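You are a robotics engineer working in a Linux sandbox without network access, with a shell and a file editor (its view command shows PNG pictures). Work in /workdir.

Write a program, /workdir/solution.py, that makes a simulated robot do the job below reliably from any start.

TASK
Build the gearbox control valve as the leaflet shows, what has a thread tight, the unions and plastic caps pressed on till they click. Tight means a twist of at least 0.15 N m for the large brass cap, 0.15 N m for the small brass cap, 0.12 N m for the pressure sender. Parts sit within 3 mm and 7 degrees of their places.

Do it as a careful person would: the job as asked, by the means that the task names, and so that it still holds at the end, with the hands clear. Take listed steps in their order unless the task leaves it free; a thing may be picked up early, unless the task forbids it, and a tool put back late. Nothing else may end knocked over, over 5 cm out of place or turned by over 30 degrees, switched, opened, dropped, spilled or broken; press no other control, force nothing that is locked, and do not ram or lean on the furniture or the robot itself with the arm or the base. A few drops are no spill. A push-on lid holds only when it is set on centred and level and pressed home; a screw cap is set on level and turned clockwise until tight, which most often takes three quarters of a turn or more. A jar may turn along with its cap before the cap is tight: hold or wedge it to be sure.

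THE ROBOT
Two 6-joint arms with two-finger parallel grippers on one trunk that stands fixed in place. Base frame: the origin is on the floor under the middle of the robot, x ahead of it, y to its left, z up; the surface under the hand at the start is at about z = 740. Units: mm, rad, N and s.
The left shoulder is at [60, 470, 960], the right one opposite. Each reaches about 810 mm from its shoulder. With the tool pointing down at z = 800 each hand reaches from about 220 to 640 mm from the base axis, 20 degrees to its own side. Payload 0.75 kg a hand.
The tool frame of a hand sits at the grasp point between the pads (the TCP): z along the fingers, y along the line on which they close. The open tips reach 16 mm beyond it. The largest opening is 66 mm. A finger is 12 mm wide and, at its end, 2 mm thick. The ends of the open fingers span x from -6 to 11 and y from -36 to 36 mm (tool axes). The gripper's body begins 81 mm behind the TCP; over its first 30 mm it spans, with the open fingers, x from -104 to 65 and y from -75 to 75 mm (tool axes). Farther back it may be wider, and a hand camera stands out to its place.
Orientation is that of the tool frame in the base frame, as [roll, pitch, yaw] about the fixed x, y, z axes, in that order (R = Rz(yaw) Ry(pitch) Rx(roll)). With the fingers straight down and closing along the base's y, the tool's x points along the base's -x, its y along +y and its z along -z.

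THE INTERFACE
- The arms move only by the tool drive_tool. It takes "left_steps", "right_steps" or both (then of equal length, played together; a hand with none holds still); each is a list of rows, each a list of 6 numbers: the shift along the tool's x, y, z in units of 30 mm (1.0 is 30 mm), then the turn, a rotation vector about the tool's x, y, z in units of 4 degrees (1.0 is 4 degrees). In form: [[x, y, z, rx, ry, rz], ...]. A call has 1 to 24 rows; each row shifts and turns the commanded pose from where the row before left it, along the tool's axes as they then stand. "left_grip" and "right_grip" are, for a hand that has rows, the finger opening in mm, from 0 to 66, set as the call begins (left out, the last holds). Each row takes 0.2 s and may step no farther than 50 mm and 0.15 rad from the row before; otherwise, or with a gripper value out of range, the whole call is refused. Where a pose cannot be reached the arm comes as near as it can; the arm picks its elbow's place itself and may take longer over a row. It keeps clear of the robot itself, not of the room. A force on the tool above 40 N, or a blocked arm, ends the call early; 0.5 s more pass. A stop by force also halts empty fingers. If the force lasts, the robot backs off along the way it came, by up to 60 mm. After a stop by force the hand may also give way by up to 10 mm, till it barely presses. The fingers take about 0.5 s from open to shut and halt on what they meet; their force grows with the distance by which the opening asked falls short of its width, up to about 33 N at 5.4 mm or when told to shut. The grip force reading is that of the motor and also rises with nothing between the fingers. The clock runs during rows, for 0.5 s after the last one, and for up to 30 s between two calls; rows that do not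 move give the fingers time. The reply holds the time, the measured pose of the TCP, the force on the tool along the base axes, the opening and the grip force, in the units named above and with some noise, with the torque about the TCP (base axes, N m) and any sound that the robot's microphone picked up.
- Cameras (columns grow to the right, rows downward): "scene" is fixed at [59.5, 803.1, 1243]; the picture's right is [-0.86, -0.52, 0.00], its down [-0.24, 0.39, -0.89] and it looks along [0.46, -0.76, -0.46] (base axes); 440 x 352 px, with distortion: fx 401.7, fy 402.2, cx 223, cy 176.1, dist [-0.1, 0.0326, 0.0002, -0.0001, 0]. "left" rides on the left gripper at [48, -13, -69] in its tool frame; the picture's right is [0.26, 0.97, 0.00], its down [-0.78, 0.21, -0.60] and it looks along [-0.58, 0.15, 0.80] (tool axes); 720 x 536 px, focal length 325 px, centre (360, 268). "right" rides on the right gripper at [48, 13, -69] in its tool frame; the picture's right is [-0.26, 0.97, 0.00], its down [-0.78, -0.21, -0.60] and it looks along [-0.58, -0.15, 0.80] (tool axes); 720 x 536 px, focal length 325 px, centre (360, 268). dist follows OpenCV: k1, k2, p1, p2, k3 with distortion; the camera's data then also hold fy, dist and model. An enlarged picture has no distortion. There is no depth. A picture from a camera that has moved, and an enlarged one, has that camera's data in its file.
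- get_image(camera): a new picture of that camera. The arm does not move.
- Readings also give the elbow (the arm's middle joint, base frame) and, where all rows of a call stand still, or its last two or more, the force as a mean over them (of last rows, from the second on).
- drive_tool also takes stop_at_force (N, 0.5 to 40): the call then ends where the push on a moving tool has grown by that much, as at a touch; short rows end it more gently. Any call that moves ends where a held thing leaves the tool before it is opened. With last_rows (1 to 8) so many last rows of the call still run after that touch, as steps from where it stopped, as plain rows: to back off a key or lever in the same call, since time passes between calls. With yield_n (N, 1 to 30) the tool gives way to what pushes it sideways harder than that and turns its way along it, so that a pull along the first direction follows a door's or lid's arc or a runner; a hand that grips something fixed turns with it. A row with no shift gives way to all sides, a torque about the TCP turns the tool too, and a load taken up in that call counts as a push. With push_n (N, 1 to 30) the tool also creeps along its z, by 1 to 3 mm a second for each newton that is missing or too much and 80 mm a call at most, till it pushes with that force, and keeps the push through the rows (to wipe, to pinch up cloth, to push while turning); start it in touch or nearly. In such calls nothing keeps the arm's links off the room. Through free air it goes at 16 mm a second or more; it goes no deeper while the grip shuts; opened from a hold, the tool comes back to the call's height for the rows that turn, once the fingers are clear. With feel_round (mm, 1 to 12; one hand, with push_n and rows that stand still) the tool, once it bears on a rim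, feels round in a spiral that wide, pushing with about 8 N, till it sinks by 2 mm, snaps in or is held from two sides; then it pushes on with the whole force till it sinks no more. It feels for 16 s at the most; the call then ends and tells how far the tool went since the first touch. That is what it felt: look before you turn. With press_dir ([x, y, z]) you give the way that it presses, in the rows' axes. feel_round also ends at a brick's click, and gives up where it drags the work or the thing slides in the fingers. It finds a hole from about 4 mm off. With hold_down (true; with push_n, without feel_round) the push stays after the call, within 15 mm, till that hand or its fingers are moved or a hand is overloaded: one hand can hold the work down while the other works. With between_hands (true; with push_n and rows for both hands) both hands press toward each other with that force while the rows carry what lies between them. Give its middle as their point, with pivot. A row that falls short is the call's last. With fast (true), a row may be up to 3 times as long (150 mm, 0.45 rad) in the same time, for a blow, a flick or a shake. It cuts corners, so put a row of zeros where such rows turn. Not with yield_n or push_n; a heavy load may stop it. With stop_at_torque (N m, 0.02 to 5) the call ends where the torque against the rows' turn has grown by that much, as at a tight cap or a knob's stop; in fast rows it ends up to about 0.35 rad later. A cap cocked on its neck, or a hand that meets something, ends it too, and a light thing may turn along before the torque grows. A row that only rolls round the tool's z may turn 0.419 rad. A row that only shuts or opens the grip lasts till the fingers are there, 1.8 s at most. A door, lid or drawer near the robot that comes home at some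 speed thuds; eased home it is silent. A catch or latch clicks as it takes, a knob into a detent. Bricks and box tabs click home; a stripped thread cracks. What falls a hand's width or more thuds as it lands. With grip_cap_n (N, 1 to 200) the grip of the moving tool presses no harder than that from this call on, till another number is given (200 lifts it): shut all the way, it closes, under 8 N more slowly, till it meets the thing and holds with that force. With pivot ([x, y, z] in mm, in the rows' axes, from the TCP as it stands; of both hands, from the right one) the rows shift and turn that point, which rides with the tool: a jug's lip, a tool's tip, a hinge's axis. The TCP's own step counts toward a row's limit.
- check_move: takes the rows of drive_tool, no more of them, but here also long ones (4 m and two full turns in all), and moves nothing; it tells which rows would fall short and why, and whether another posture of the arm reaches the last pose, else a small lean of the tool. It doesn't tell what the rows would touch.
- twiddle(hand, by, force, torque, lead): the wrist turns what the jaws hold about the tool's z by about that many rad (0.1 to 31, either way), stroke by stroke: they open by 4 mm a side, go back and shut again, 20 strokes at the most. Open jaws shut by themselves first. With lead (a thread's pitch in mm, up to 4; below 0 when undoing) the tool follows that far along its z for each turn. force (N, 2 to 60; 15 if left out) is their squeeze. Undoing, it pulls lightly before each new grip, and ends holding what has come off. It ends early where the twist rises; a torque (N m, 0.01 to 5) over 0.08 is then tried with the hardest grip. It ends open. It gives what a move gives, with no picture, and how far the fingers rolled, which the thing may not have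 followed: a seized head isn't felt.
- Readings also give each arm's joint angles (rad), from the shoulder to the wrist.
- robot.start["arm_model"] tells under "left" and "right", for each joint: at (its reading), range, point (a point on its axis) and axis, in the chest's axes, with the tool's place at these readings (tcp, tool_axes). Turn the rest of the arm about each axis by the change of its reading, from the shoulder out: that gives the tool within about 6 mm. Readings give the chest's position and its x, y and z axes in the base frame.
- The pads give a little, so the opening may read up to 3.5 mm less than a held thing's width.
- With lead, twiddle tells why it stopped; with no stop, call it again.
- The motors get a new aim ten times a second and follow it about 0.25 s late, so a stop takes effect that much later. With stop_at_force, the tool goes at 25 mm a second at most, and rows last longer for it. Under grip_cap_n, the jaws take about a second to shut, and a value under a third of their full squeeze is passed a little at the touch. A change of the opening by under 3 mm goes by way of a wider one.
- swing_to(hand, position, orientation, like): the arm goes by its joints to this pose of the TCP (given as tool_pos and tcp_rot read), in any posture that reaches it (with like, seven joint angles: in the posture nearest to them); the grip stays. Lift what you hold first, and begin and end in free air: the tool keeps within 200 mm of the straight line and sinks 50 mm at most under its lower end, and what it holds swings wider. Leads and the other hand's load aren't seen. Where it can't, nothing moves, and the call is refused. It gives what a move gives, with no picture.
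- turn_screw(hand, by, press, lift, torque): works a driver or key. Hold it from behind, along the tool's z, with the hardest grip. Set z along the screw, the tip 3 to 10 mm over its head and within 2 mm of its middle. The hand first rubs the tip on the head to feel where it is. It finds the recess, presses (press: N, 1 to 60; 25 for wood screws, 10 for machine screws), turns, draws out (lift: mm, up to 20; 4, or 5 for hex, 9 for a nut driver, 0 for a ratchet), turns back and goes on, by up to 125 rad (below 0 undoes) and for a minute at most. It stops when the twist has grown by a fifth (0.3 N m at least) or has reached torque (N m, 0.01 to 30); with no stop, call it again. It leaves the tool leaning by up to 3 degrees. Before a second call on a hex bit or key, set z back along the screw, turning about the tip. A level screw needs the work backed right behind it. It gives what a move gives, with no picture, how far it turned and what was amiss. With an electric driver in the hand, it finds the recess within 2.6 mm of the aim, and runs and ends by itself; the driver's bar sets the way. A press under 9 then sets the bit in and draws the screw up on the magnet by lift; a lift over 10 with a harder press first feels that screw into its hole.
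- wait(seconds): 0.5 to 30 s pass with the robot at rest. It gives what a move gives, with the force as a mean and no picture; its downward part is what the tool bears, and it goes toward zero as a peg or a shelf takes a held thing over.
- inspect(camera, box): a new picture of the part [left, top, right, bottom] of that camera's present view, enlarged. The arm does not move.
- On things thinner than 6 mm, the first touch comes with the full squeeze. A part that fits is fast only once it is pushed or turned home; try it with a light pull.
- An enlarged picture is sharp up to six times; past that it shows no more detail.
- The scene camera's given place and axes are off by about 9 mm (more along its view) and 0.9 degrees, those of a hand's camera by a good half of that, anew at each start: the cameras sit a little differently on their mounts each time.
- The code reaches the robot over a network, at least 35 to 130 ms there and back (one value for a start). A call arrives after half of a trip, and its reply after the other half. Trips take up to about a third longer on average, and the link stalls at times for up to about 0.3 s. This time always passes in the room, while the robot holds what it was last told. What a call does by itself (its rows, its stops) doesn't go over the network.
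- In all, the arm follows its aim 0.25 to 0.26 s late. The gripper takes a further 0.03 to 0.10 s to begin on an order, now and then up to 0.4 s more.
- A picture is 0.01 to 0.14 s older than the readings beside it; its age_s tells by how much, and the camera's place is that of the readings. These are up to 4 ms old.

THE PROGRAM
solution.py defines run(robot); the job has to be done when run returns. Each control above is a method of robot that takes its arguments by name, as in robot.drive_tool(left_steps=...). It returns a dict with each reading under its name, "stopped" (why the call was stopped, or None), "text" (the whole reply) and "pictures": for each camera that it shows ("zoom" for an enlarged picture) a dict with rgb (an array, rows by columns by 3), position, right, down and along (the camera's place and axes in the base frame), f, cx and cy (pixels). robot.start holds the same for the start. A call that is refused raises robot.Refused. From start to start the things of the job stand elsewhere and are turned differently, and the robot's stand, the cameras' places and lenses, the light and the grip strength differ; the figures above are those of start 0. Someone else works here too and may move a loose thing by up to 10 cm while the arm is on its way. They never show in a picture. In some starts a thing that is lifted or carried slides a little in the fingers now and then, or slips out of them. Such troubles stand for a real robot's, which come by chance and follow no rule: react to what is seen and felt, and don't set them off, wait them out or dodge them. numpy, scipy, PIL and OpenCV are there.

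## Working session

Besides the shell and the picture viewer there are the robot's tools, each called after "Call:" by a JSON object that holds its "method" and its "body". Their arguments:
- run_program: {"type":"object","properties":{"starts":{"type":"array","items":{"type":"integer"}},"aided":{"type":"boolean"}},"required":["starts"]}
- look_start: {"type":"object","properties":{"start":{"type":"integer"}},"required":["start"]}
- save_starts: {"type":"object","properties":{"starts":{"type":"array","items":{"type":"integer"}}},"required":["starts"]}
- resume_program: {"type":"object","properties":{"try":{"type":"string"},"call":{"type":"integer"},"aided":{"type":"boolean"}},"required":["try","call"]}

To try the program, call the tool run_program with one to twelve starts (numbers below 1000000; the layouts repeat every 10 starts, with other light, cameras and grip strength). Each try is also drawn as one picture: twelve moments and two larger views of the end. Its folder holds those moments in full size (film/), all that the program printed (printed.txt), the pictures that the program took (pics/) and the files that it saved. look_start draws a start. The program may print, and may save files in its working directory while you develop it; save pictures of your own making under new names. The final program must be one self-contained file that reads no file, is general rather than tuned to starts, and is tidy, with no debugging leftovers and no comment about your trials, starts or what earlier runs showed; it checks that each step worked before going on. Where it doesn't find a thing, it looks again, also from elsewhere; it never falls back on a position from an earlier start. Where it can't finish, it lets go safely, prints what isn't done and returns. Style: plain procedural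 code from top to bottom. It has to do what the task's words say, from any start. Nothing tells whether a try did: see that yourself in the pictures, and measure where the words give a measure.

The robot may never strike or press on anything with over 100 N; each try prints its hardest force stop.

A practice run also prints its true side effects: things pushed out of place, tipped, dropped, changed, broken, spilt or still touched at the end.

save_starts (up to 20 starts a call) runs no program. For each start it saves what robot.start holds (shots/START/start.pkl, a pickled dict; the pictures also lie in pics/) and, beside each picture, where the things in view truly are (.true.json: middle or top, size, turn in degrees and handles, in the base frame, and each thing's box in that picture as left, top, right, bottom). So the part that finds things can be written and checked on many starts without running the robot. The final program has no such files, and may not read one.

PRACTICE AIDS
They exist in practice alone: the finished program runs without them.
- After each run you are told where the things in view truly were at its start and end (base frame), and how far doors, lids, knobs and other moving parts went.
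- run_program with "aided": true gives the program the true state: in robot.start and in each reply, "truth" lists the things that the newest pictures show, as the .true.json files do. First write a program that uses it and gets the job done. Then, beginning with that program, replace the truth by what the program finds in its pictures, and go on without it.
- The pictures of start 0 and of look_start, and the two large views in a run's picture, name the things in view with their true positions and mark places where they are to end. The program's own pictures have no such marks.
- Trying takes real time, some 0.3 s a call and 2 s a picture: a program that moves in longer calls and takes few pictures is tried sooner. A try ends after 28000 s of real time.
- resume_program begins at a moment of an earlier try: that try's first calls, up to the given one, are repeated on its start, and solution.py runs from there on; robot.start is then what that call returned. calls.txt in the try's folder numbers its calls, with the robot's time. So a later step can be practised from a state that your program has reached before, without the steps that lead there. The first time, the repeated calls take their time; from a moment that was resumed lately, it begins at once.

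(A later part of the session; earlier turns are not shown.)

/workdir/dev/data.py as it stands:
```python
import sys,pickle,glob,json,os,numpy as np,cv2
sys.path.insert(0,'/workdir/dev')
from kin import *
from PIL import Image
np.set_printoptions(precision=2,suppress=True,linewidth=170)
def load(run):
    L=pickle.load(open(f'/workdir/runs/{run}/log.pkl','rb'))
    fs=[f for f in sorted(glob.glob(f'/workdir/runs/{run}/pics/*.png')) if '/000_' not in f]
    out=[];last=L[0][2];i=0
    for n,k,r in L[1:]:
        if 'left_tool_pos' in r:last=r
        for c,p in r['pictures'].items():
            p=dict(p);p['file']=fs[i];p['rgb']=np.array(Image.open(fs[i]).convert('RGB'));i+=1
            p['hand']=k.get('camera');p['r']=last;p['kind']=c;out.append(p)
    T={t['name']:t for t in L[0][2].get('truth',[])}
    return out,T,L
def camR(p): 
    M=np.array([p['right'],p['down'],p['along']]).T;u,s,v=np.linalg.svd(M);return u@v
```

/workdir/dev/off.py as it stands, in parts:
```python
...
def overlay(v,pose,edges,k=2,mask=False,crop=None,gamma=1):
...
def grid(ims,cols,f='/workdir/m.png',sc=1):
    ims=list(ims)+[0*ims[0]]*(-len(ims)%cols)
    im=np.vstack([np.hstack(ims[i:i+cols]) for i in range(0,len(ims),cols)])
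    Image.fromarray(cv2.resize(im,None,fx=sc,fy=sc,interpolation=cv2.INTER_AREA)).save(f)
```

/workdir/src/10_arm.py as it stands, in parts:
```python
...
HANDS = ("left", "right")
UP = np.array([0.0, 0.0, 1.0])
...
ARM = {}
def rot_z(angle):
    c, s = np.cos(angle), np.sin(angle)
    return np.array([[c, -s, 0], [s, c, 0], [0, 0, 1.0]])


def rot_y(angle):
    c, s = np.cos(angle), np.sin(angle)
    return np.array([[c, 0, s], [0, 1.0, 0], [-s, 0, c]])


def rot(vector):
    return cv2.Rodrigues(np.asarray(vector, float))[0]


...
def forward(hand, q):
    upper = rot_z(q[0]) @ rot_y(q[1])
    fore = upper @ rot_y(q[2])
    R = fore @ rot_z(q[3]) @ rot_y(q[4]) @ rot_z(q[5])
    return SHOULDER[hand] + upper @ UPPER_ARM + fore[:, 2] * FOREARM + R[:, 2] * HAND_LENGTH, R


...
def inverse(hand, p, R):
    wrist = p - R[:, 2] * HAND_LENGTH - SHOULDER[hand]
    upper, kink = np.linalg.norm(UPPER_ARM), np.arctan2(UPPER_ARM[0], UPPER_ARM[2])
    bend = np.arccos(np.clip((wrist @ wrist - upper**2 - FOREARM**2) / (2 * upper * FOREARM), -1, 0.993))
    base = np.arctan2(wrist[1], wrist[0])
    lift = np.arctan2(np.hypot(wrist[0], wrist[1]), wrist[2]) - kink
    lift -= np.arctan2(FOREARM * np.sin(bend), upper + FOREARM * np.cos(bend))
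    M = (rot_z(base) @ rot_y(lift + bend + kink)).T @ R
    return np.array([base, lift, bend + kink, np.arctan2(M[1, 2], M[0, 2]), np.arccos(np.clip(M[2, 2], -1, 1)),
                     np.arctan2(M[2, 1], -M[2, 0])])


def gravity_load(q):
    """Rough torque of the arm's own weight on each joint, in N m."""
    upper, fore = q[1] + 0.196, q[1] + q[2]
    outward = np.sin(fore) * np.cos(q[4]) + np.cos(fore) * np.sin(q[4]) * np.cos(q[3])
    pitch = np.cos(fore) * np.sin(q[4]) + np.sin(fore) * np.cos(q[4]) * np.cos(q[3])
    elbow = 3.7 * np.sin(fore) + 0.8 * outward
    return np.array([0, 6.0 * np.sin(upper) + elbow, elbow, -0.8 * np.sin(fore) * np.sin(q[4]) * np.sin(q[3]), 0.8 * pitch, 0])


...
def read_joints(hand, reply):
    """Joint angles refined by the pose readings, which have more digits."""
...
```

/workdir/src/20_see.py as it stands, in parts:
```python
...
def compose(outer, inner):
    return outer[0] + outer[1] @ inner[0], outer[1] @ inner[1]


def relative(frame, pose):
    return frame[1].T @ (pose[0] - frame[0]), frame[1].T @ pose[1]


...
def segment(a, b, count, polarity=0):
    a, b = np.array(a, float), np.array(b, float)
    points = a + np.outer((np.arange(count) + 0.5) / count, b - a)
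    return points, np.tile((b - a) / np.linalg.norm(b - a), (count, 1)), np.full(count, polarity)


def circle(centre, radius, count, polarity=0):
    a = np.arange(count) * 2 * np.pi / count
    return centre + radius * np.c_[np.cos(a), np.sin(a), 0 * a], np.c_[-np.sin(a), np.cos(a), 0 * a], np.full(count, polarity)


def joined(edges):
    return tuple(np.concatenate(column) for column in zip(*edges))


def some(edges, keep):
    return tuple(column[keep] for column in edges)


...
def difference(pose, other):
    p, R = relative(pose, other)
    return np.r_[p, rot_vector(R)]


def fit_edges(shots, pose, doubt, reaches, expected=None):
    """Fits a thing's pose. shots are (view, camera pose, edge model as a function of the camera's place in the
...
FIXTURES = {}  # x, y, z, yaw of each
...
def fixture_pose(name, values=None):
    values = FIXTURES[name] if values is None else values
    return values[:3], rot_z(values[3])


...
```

View /workdir/m.png

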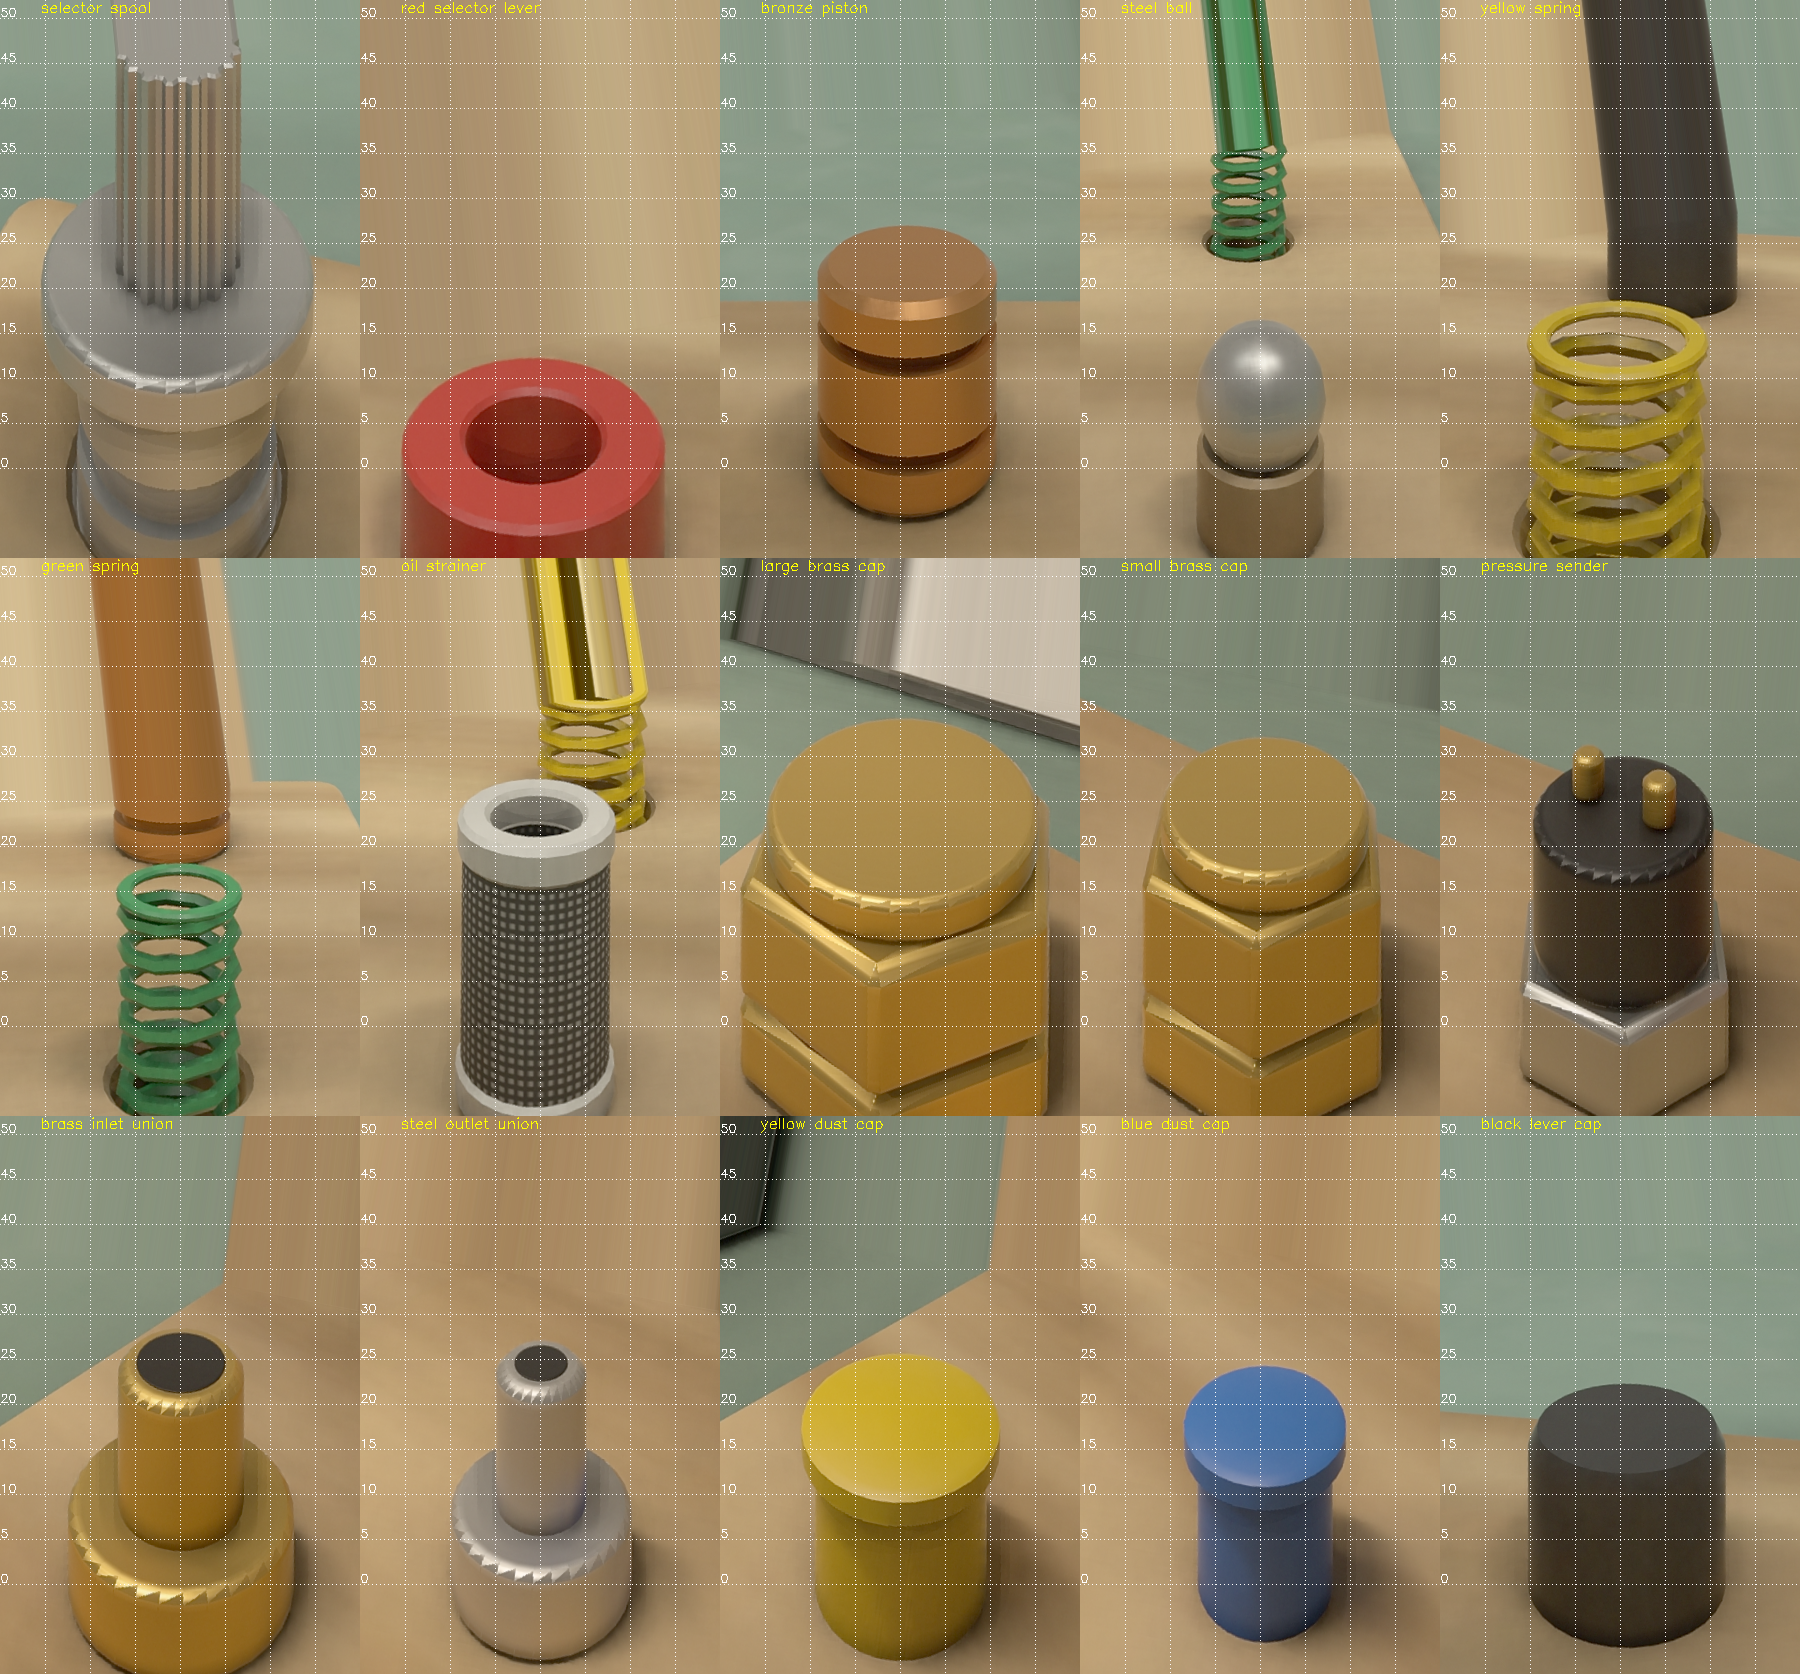

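```bash
cd /workdir && python3 - <<'E'
s=open('src/10_arm.py').read()
old=s[s.index("    return np.array([base, lift, bend + kink, np.arctan2(M[1, 2]"):s.index("def gravity_load")]
new='''    side = 1 if M[0, 2] >= 0 else -1
    return np.array([base, lift, bend + kink, np.arctan2(side * M[1, 2], side * M[0, 2]), side * np.arccos(np.clip(M[2, 2], -1, 1)),
                     np.arctan2(side * M[2, 1], -side * M[2, 0])])


'''
open('src/10_arm.py','w').write(s.replace(old,new))
E
cat > src/40_parts.py <<'E'


# ---------------------------------------------------------------- the parts
# A part's frame has its origin in the middle of its foot and z along its axis. A profile lists (radius, height)
# from the foot up and on to the bore, if the top is open; a hexagon is (width across flats, from, to).

PARTS = {
    "piston": {"slot": ("left board", 66, 66, 0),
               "profile": [(9.1, 0), (10, 1), (10, 5), (10, 16.5), (10, 21), (9, 22)]},
    "ball": {"slot": ("left board", 66, -66, 7), "profile": [(7, 0), (7, 14)]},
    "yellow spring": {"slot": ("left board", 0, 0, -14), "profile": [(9.5, 0), (9.5, 34), (7.6, 34)]},
    "green spring": {"slot": ("left board", 66, 0, -14), "profile": [(6.8, 0), (6.8, 34), (5.4, 34)]},
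    "large brass cap": {"slot": ("right board", -66, 66, 0), "hexagon": (32, 0, 20), "profile": [(15, 20), (15, 24), (14.2, 25)]},
    "small brass cap": {"slot": ("right board", 0, 66, 0), "hexagon": (25, 0, 20), "profile": [(11.5, 20), (11.5, 24), (10.8, 25)]},
    "pressure sender": {"slot": ("right board", 66, 66, -8), "hexagon": (22, 8, 16),
                        "profile": [(7, 0), (7, 8), (10, 16), (10, 31), (9.2, 32)]},
    "strainer": {"slot": ("left board", 0, -66, 0),
                 "profile": [(8.5, 0), (8.5, 3), (8.1, 3), (8.1, 25.5), (8.5, 25.5), (8.5, 29), (5, 29)]},
    "inlet union": {"slot": ("right board", -66, 0, -10),
                    "profile": [(8.5, 0), (8.5, 10), (12.5, 10), (12.5, 18), (7, 18.5), (7, 32.5), (5, 34)]},
    "outlet union": {"slot": ("right board", 0, 0, -10),
                     "profile": [(6, 0), (6, 10), (10, 10), (10, 18), (5, 18.5), (5, 32.5), (3, 34)]},
    "yellow dust cap": {"slot": ("right board", -66, -66, 0), "profile": [(9.5, 0), (9.5, 14), (11, 14), (11, 17)]},
    "blue dust cap": {"slot": ("right board", 0, -66, 0), "profile": [(7.5, 0), (7.5, 14), (9, 14), (9, 17)]},
    "spool": {"slot": ("left board", -66, 66, -14),
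              "profile": [(11, 0), (11, 31), (15, 31), (15, 36), (7, 36.5), (7, 61)]},
    "lever": {"slot": ("left board", -66, 0, 0), "profile": [(14, 0), (14, 12), (7.3, 12)]},
    "black cap": {"slot": ("left board", 0, 66, 0), "profile": [(11, 0), (11, 15), (10, 17)]}}


def inside_part(part, points):
    """Whether points lie well within the part, its bore taken as filled."""
    radii, heights = np.array(part["profile"], float).T
    radius, z = np.hypot(points[..., 0], points[..., 1]), points[..., 2]
    limit = np.interp(z, heights + 1e-3 * np.arange(len(heights)), radii)
    inside = (z > heights[0] + 0.1) & (z < heights[-1] - 0.1) & (radius < limit - 0.2)
    if "hexagon" in part:
        flats, low, high = part["hexagon"]
        angle = np.arctan2(points[..., 1], points[..., 0]) % (np.pi / 3) - np.pi / 6
        inside |= (z > low + 0.1) & (z < high - 0.1) & (radius * np.cos(angle) < flats / 2 - 0.8)
    return inside


def part_edges(name, eye, above=-1.0):
    """The part's rims and outlines that an eye can see, leaving out what lies lower on it than above."""
    part = PARTS[name]
    if name == "ball":
        sight = eye - 7 * UP
        distance = np.linalg.norm(sight)
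        points, tangents, polarity = circle(UP * 49 / distance, 7 * np.sqrt(1 - 49 / distance**2), 48)
        turn = rot_z(np.arctan2(sight[1], sight[0])) @ rot_y(np.arccos(sight[2] / distance))
        return points @ turn.T + 7 * UP, tangents @ turn.T, polarity
    edges = [circle(z * UP, radius, int(4 * radius) + 8) for radius, z in part["profile"]]
    azimuth, distance = np.arctan2(eye[1], eye[0]), max(np.hypot(eye[0], eye[1]), 1e-6)
    for (radius, low), (upper_radius, high) in zip(part["profile"], part["profile"][1:]):
        if radius == upper_radius and high - low > 2 and distance > radius:
            for side in (-1, 1):
                out = rot_z(azimuth + side * np.arccos(radius / distance))[:, 0] * radius
                edges.append(segment(out + low * UP, out + high * UP, int(high - low)))
    if "hexagon" in part:
        flats, low, high = part["hexagon"]
        corners = [rot_z(k * np.pi / 3)[:, 0] * flats / np.sqrt(3) for k in range(7)]
        for corner, following in zip(corners, corners[1:]):
            edges += [segment(corner + z * UP, following + z * UP, 10) for z in (low, high - 0.5)]
            edges.append(segment(corner * 0.99 + (low + 1) * UP, corner * 0.99 + (high - 1) * UP, int(high - low)))
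    if name == "lever":
        edges += [segment((x, -14, LEVER_ARM[2]), (x, -LEVER_ARM[1], LEVER_ARM[2]), 30) for x in (-LEVER_ARM[0], LEVER_ARM[0])]
    edges = joined(edges)
    edges = some(edges, edges[0][:, 2] >= above)
    sight = eye - edges[0]
    sight /= np.linalg.norm(sight, axis=1)[:, None]
    rays = edges[0][:, None] + sight[:, None] * np.r_[0.8:8:0.8, 8:60:2.0][:, None]
    return some(edges, ~inside_part(part, rays).any(1))


LEVER_ARM = (8.0, 68.0, 6.0)  # half its width, its length from the hub's axis, the height of its top


def slot_pose(name):
    board, *place = PARTS[name]["slot"]
    return compose(fixture_pose(board), (np.array(place, float), np.eye(3)))
E
cd dev && sed -i '/^ims=\[\]/,$d' prof1.py && python3 prof1.py && cat > prof2.py <<'E'
from off import *
Z,A,F=pickle.load(open('zoom.pkl','rb'));ARM.update(A);FIXTURES.update(F)
key=lambda n:[k for k in Z if n.split()[0] in k.split() and n.split()[-1] in k.split() and (n!='lever' or 'red' in k)][0]
ims=[]
for n in PARTS:
    v,cam,vz,camz,_=Z[key(n)];pose=slot_pose(n);ab=-PARTS[n]['slot'][3]-.5
    m=lambda eye:part_edges(n,eye,ab)
    fit=fit_edges([(v,cam,m)],pose,[3,3,.5,.01,.01,.05],(10,6,3,2))
    print(n,difference(pose,fit[0])[:3],np.degrees(difference(pose,fit[0])[3:]),round(fit[1],2),fit[2])
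    ims.append(overlay(vz,relative(camz,fit[0]),m(relative(fit[0],camz)[0]),1,crop=440,gamma=.6)[::-1,::-1])
grid(ims,4)
E
python3 prof2.py
```

```text
{'block': array([496.45, 124.23, 795.48,  -1.83]), 'left board': array([501.28, 391.83, 757.02,  -1.74]), 'right board': array([ 505.13, -157.  ,  757.87,   -1.75])}
1300.6 320.0 528.0 (536, 720, 3) [ 0.94 -0.03 -0.33] [ 0.94 -0.03 -0.33]
piston [0.74 1.66 0.07] [-0.21  0.06 -0.01] 0.88 180
ball [0.94 1.5  0.01] [-0.01  0.   -0.  ] 0.88 42
yellow spring [ 0.26  2.58 -0.52] [ 0.21  0.17 -0.01] 0.74 93
green spring [ 0.44  1.25 -0.34] [-0.17  0.19 -0.01] 0.46 49
large brass cap [-0.4   1.09 -0.06] [-0.28 -0.62 -0.33] 0.67 205
small brass cap [0.18 0.88 0.16] [-0.34 -0.61 -2.19] 0.74 205
pressure sender [-0.41  1.   -0.31] [-0.3   0.15  0.87] 0.67 167
strainer [ 0.25  2.88 -0.8 ] [ 0.1   0.09 -0.  ] 0.91 213
inlet union [-1.16  1.2  -0.26] [-0.25 -0.01  0.01] 0.88 175
outlet union [-0.69  1.01 -0.12] [-0.17 -0.18  0.  ] 0.88 152
yellow dust cap [-0.72  0.68  0.32] [-0.04 -0.21 -0.01] 0.85 111
blue dust cap [-0.33  1.04  0.12] [-0.16 -0.11 -0.01] 0.87 102
spool [-0.93  1.59 -0.63] [ 0.06  0.33 -0.  ] 0.76 171
lever [-0.4   1.17 -0.98] [ 0.3 -0.1  0.6] 0.9 197
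black cap [ 0.44  1.72 -0.1 ] [0.02 0.03 0.  ] 0.82 113
```

View /workdir/m.png

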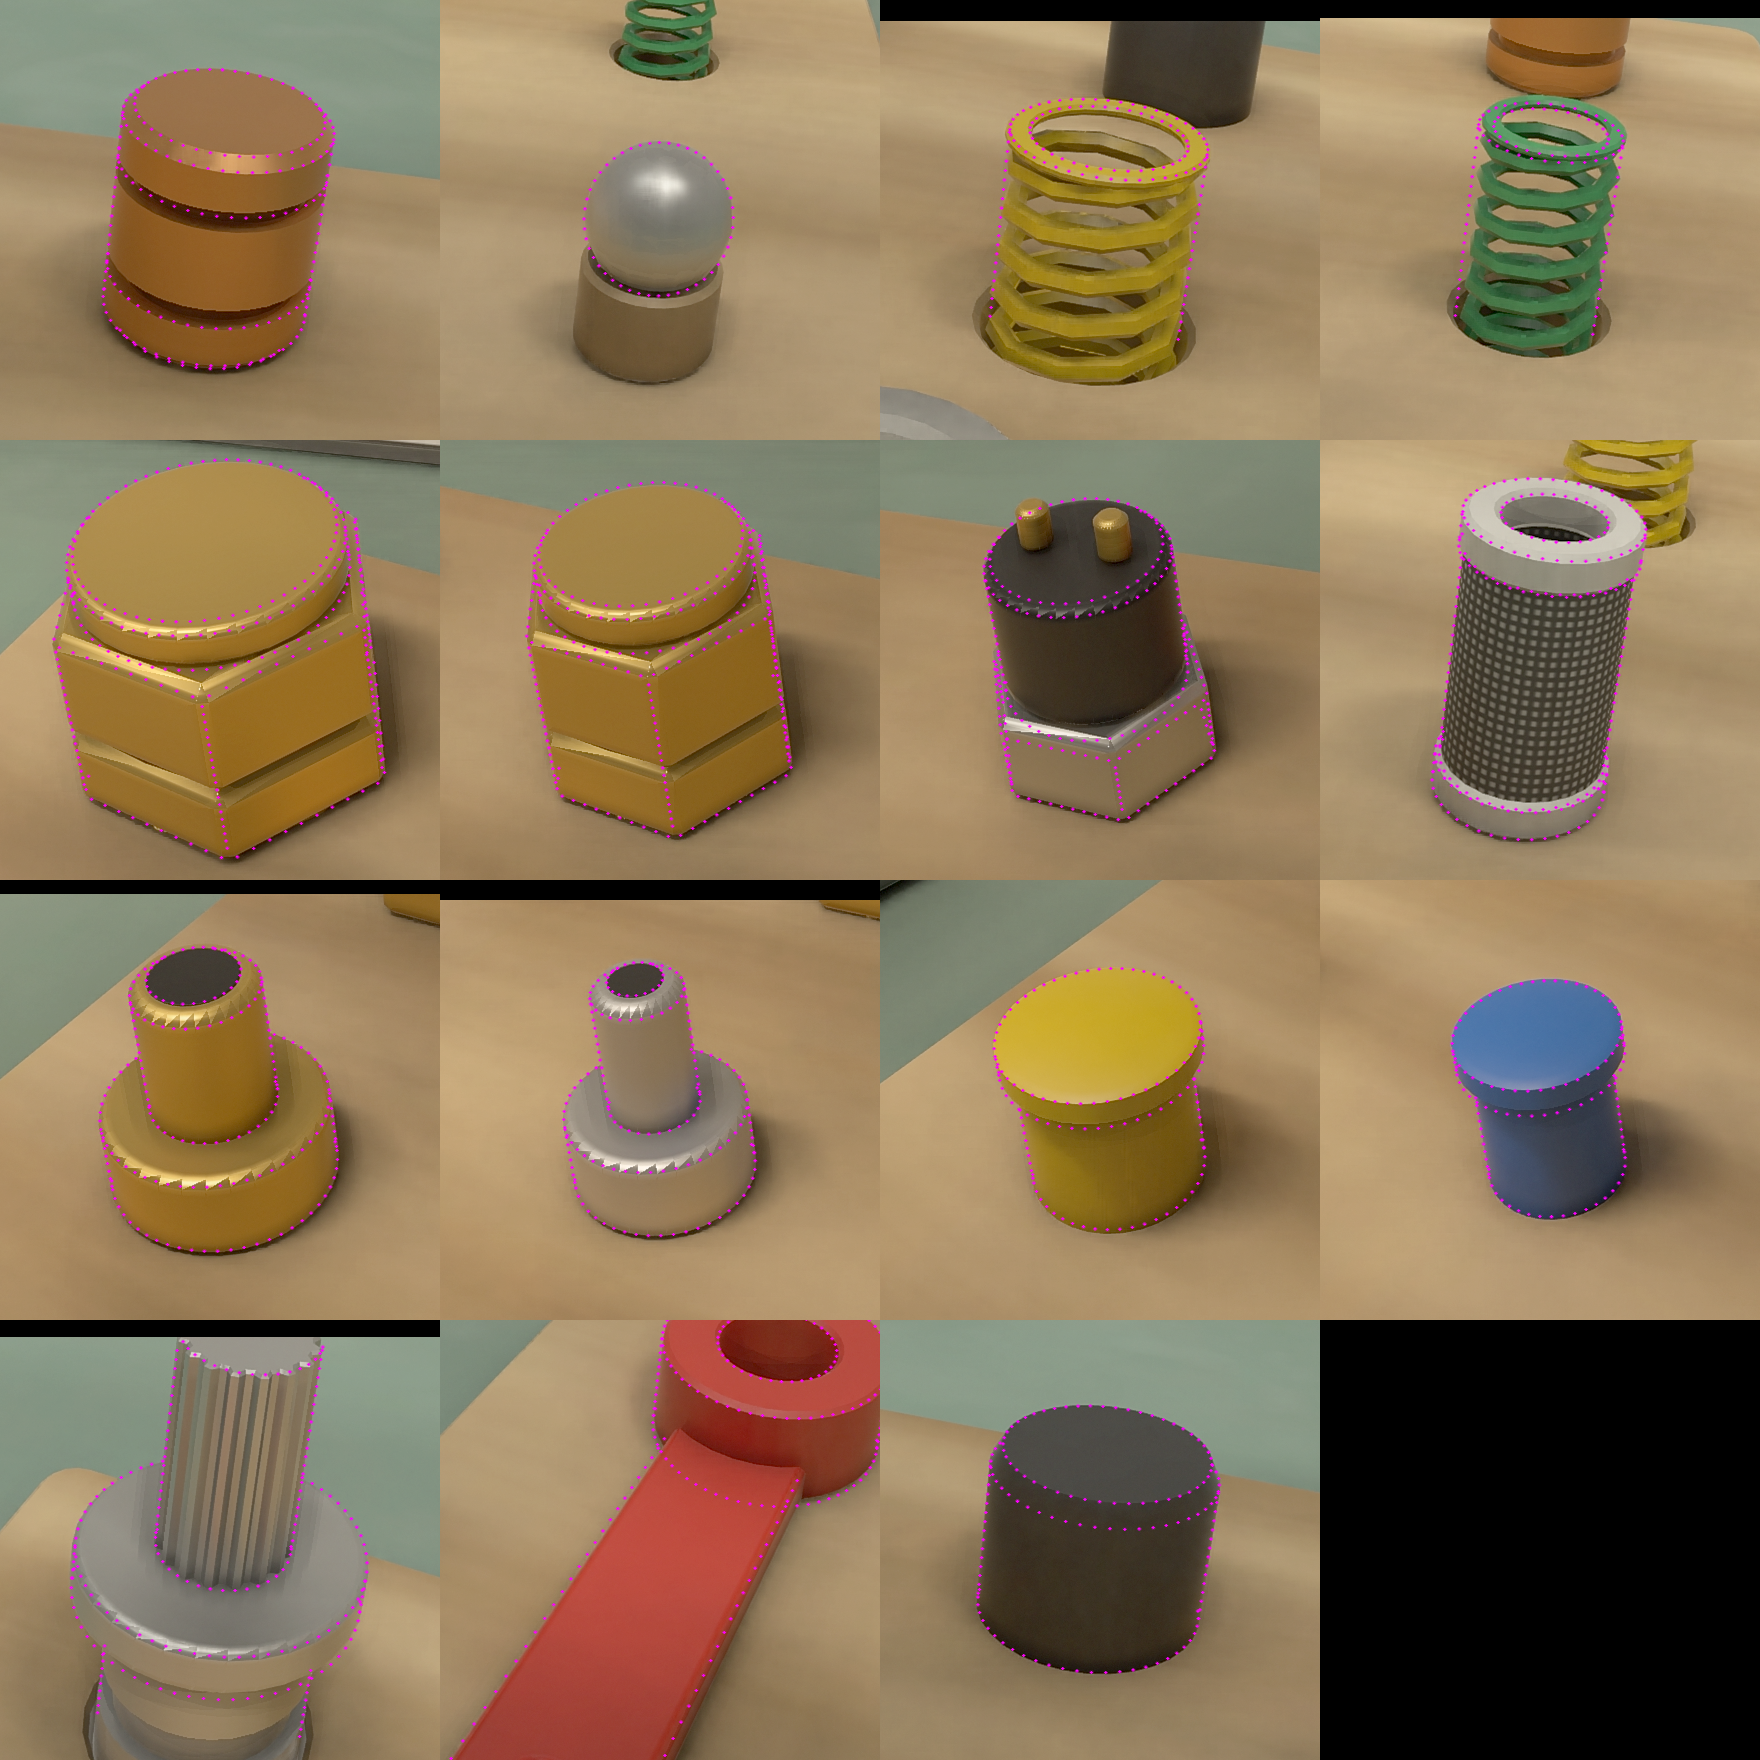

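```bash
cd /workdir/dev && cat > an6.py <<'E'
from off import *
rows=[]
for run in('008_start0','008_start7','008_start2'):
    L=pickle.load(open(f'/workdir/runs/{run}/log.pkl','rb'))
    prev={h:read_joints(h,L[0][2]) for h in HANDS}
    for n,k,r in L[1:50]:
        if n!='drive_tool':continue
        h='left' if 'left_steps' in k else 'right';q=read_joints(h,r);c=r['_arm'][h]['command']
        st=np.array(k[h+'_steps']);mv=st[np.abs(st).sum(1)>0]
        if len(mv)>2 and abs(q[4])>.3:
            p,R=forward(h,c);x=mv[-1];R0=R@rot(-np.radians(x[3:]*4));c0=inverse(h,p-R0@x[:3]*30,R0)
            rows.append((run,h,q,(c-c0),(q-c)*1000,gravity_load(q)))
        prev[h]=q
for j in range(6):
    for sg in(1,-1):
        X=np.array([(r[5][j],r[4][j],r[3][j]*1000) for r in rows if r[3][j]*sg>.004])
        A=np.c_[np.ones(len(X)),X[:,0]];co=np.linalg.lstsq(A,X[:,1],rcond=None)[0]
        print('J',j+1,sg,len(X),'mean',X[:,1].mean().round(1),'sd',X[:,1].std().round(1),'fit',co,'res',(X[:,1]-A@co).std().round(1),'load',X[:,0].min().round(1),X[:,0].max().round(1))
for r in rows:
    if r[0][-1] in'0':print(r[1],'load',r[5][1:3],'step',r[3][1:3]*1000,'lag',r[4])
E
python3 an6.py
```

```text
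J 1 1 28 mean -3.8 sd 3.1 fit [-3.75  0.  ] res 3.1 load 0.0 0.0
J 1 -1 33 mean 2.2 sd 1.9 fit [2.23 0.  ] res 1.9 load 0.0 0.0
J 2 1 42 mean -9.6 sd 9.1 fit [-26.67   2.48] res 8.3 load 4.4 9.5
J 2 -1 20 mean 24.7 sd 8.4 fit [4.51 3.51] res 6.1 load 3.6 8.6
J 3 1 22 mean -6.9 sd 3.9 fit [-10.34   1.07] res 3.8 load 2.8 4.0
J 3 -1 40 mean 9.1 sd 8.0 fit [8.38 0.21] res 8.0 load 2.7 4.0
J 4 1 26 mean 6.0 sd 12.4 fit [  3.51 -25.72] res 12.2 load -0.3 0.1
J 4 -1 30 mean 10.0 sd 10.1 fit [ 11.47 -16.34] res 10.0 load -0.2 0.3
J 5 1 43 mean -3.7 sd 5.4 fit [-5.59 11.35] res 5.2 load -0.0 0.4
J 5 -1 21 mean 7.0 sd 5.0 fit [ 4.47 11.3 ] res 4.7 load -0.0 0.4
J 6 1 29 mean -7.5 sd 7.3 fit [-7.54  0.  ] res 7.3 load 0.0 0.0
J 6 -1 34 mean -0.9 sd 9.5 fit [-0.87  0.  ] res 9.5 load 0.0 0.0
right load [4.61 2.77] step [13.06 57.54] lag [ -0.91 -15.65  -4.44  13.6    2.77 -11.79]
left load [4.63 2.77] step [31.4  67.71] lag [  4.12 -13.1   -6.99   0.5    2.73   3.17]
left load [3.59 3.87] step [-38.85 -34.17] lag [-1.48 14.99  8.51 -0.77 -0.08  2.81]
left load [5.57 3.83] step [ 93.39 -93.09] lag [ 0.77 -7.16  3.24  6.7   8.1  -6.34]
left load [6.96 3.47] step [117.02 -58.61] lag [ 0.79 -9.03  2.84  0.9  11.11  4.59]
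left load [7.34 3.64] step [ 18.64 -38.6 ] lag [-2.75 -9.91  6.35  4.45 -2.94 -4.34]
left load [6.75 3.29] step [ 6.68 36.4 ] lag [  5.42  -2.69 -12.4   -9.79  12.75  14.26]
left load [8.09 3.63] step [  47.04 -103.67] lag [ -2.33 -10.96  10.77   4.44  -6.82   1.87]
left load [6.67 3.36] step [-16.66  45.26] lag [ -2.07  29.7  -10.29  15.8    6.63 -16.04]
left load [4.72 3.01] step [-20.72  18.91] lag [ -3.6   22.93  -6.73 -13.01  -1.87  11.31]
left load [6.02 3.35] step [ 27.07 -52.03] lag [  2.56 -13.21  11.41  -7.61  -7.72   8.82]
left load [4.44 3.17] step [ 23.3  -55.11] lag [  4.99 -15.95  10.01   0.9   -0.88   2.7 ]
right load [5.09 3.83] step [ 52.29 -80.72] lag [ -4.5  -18.16  12.26   9.89  -8.85  -7.65]
right load [6.63 3.88] step [ 43.01 -37.27] lag [ -1.62 -12.56   4.07   2.1    8.07   5.08]
right load [9.22 3.98] step [ 174.87 -256.39] lag [ -1.85 -11.24   9.34   5.27  -1.85  -1.73]
right load [8.47 3.93] step [-9.68 11.9 ] lag [ 1.71 29.9  -5.07  1.83  2.86 -4.61]
right load [6.33 3.21] step [-10.92  28.58] lag [ 0.1  17.34 -2.51 11.23 -9.05 -7.73]
right load [7.27 3.5 ] step [ 26.26 -53.34] lag [ -1.22 -15.26  13.06  15.86  -6.27 -10.42]
right load [7.49 3.58] step [  8.31 -25.32] lag [ -3.94 -14.2    9.86  12.54  -6.12  -8.43]
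right load [5.95 3.03] step [ 0.08 61.98] lag [ 3.36 20.   -5.1  12.53 10.02 -1.83]
right load [4.37 3.14] step [-20.13   2.09] lag [ -6.98  15.16  -4.65  14.16  -6.69 -10.04]
left load [8.45 3.77] step [  91.52 -159.25] lag [  2.38 -11.21  13.84   2.51  -4.53  -5.48]
```

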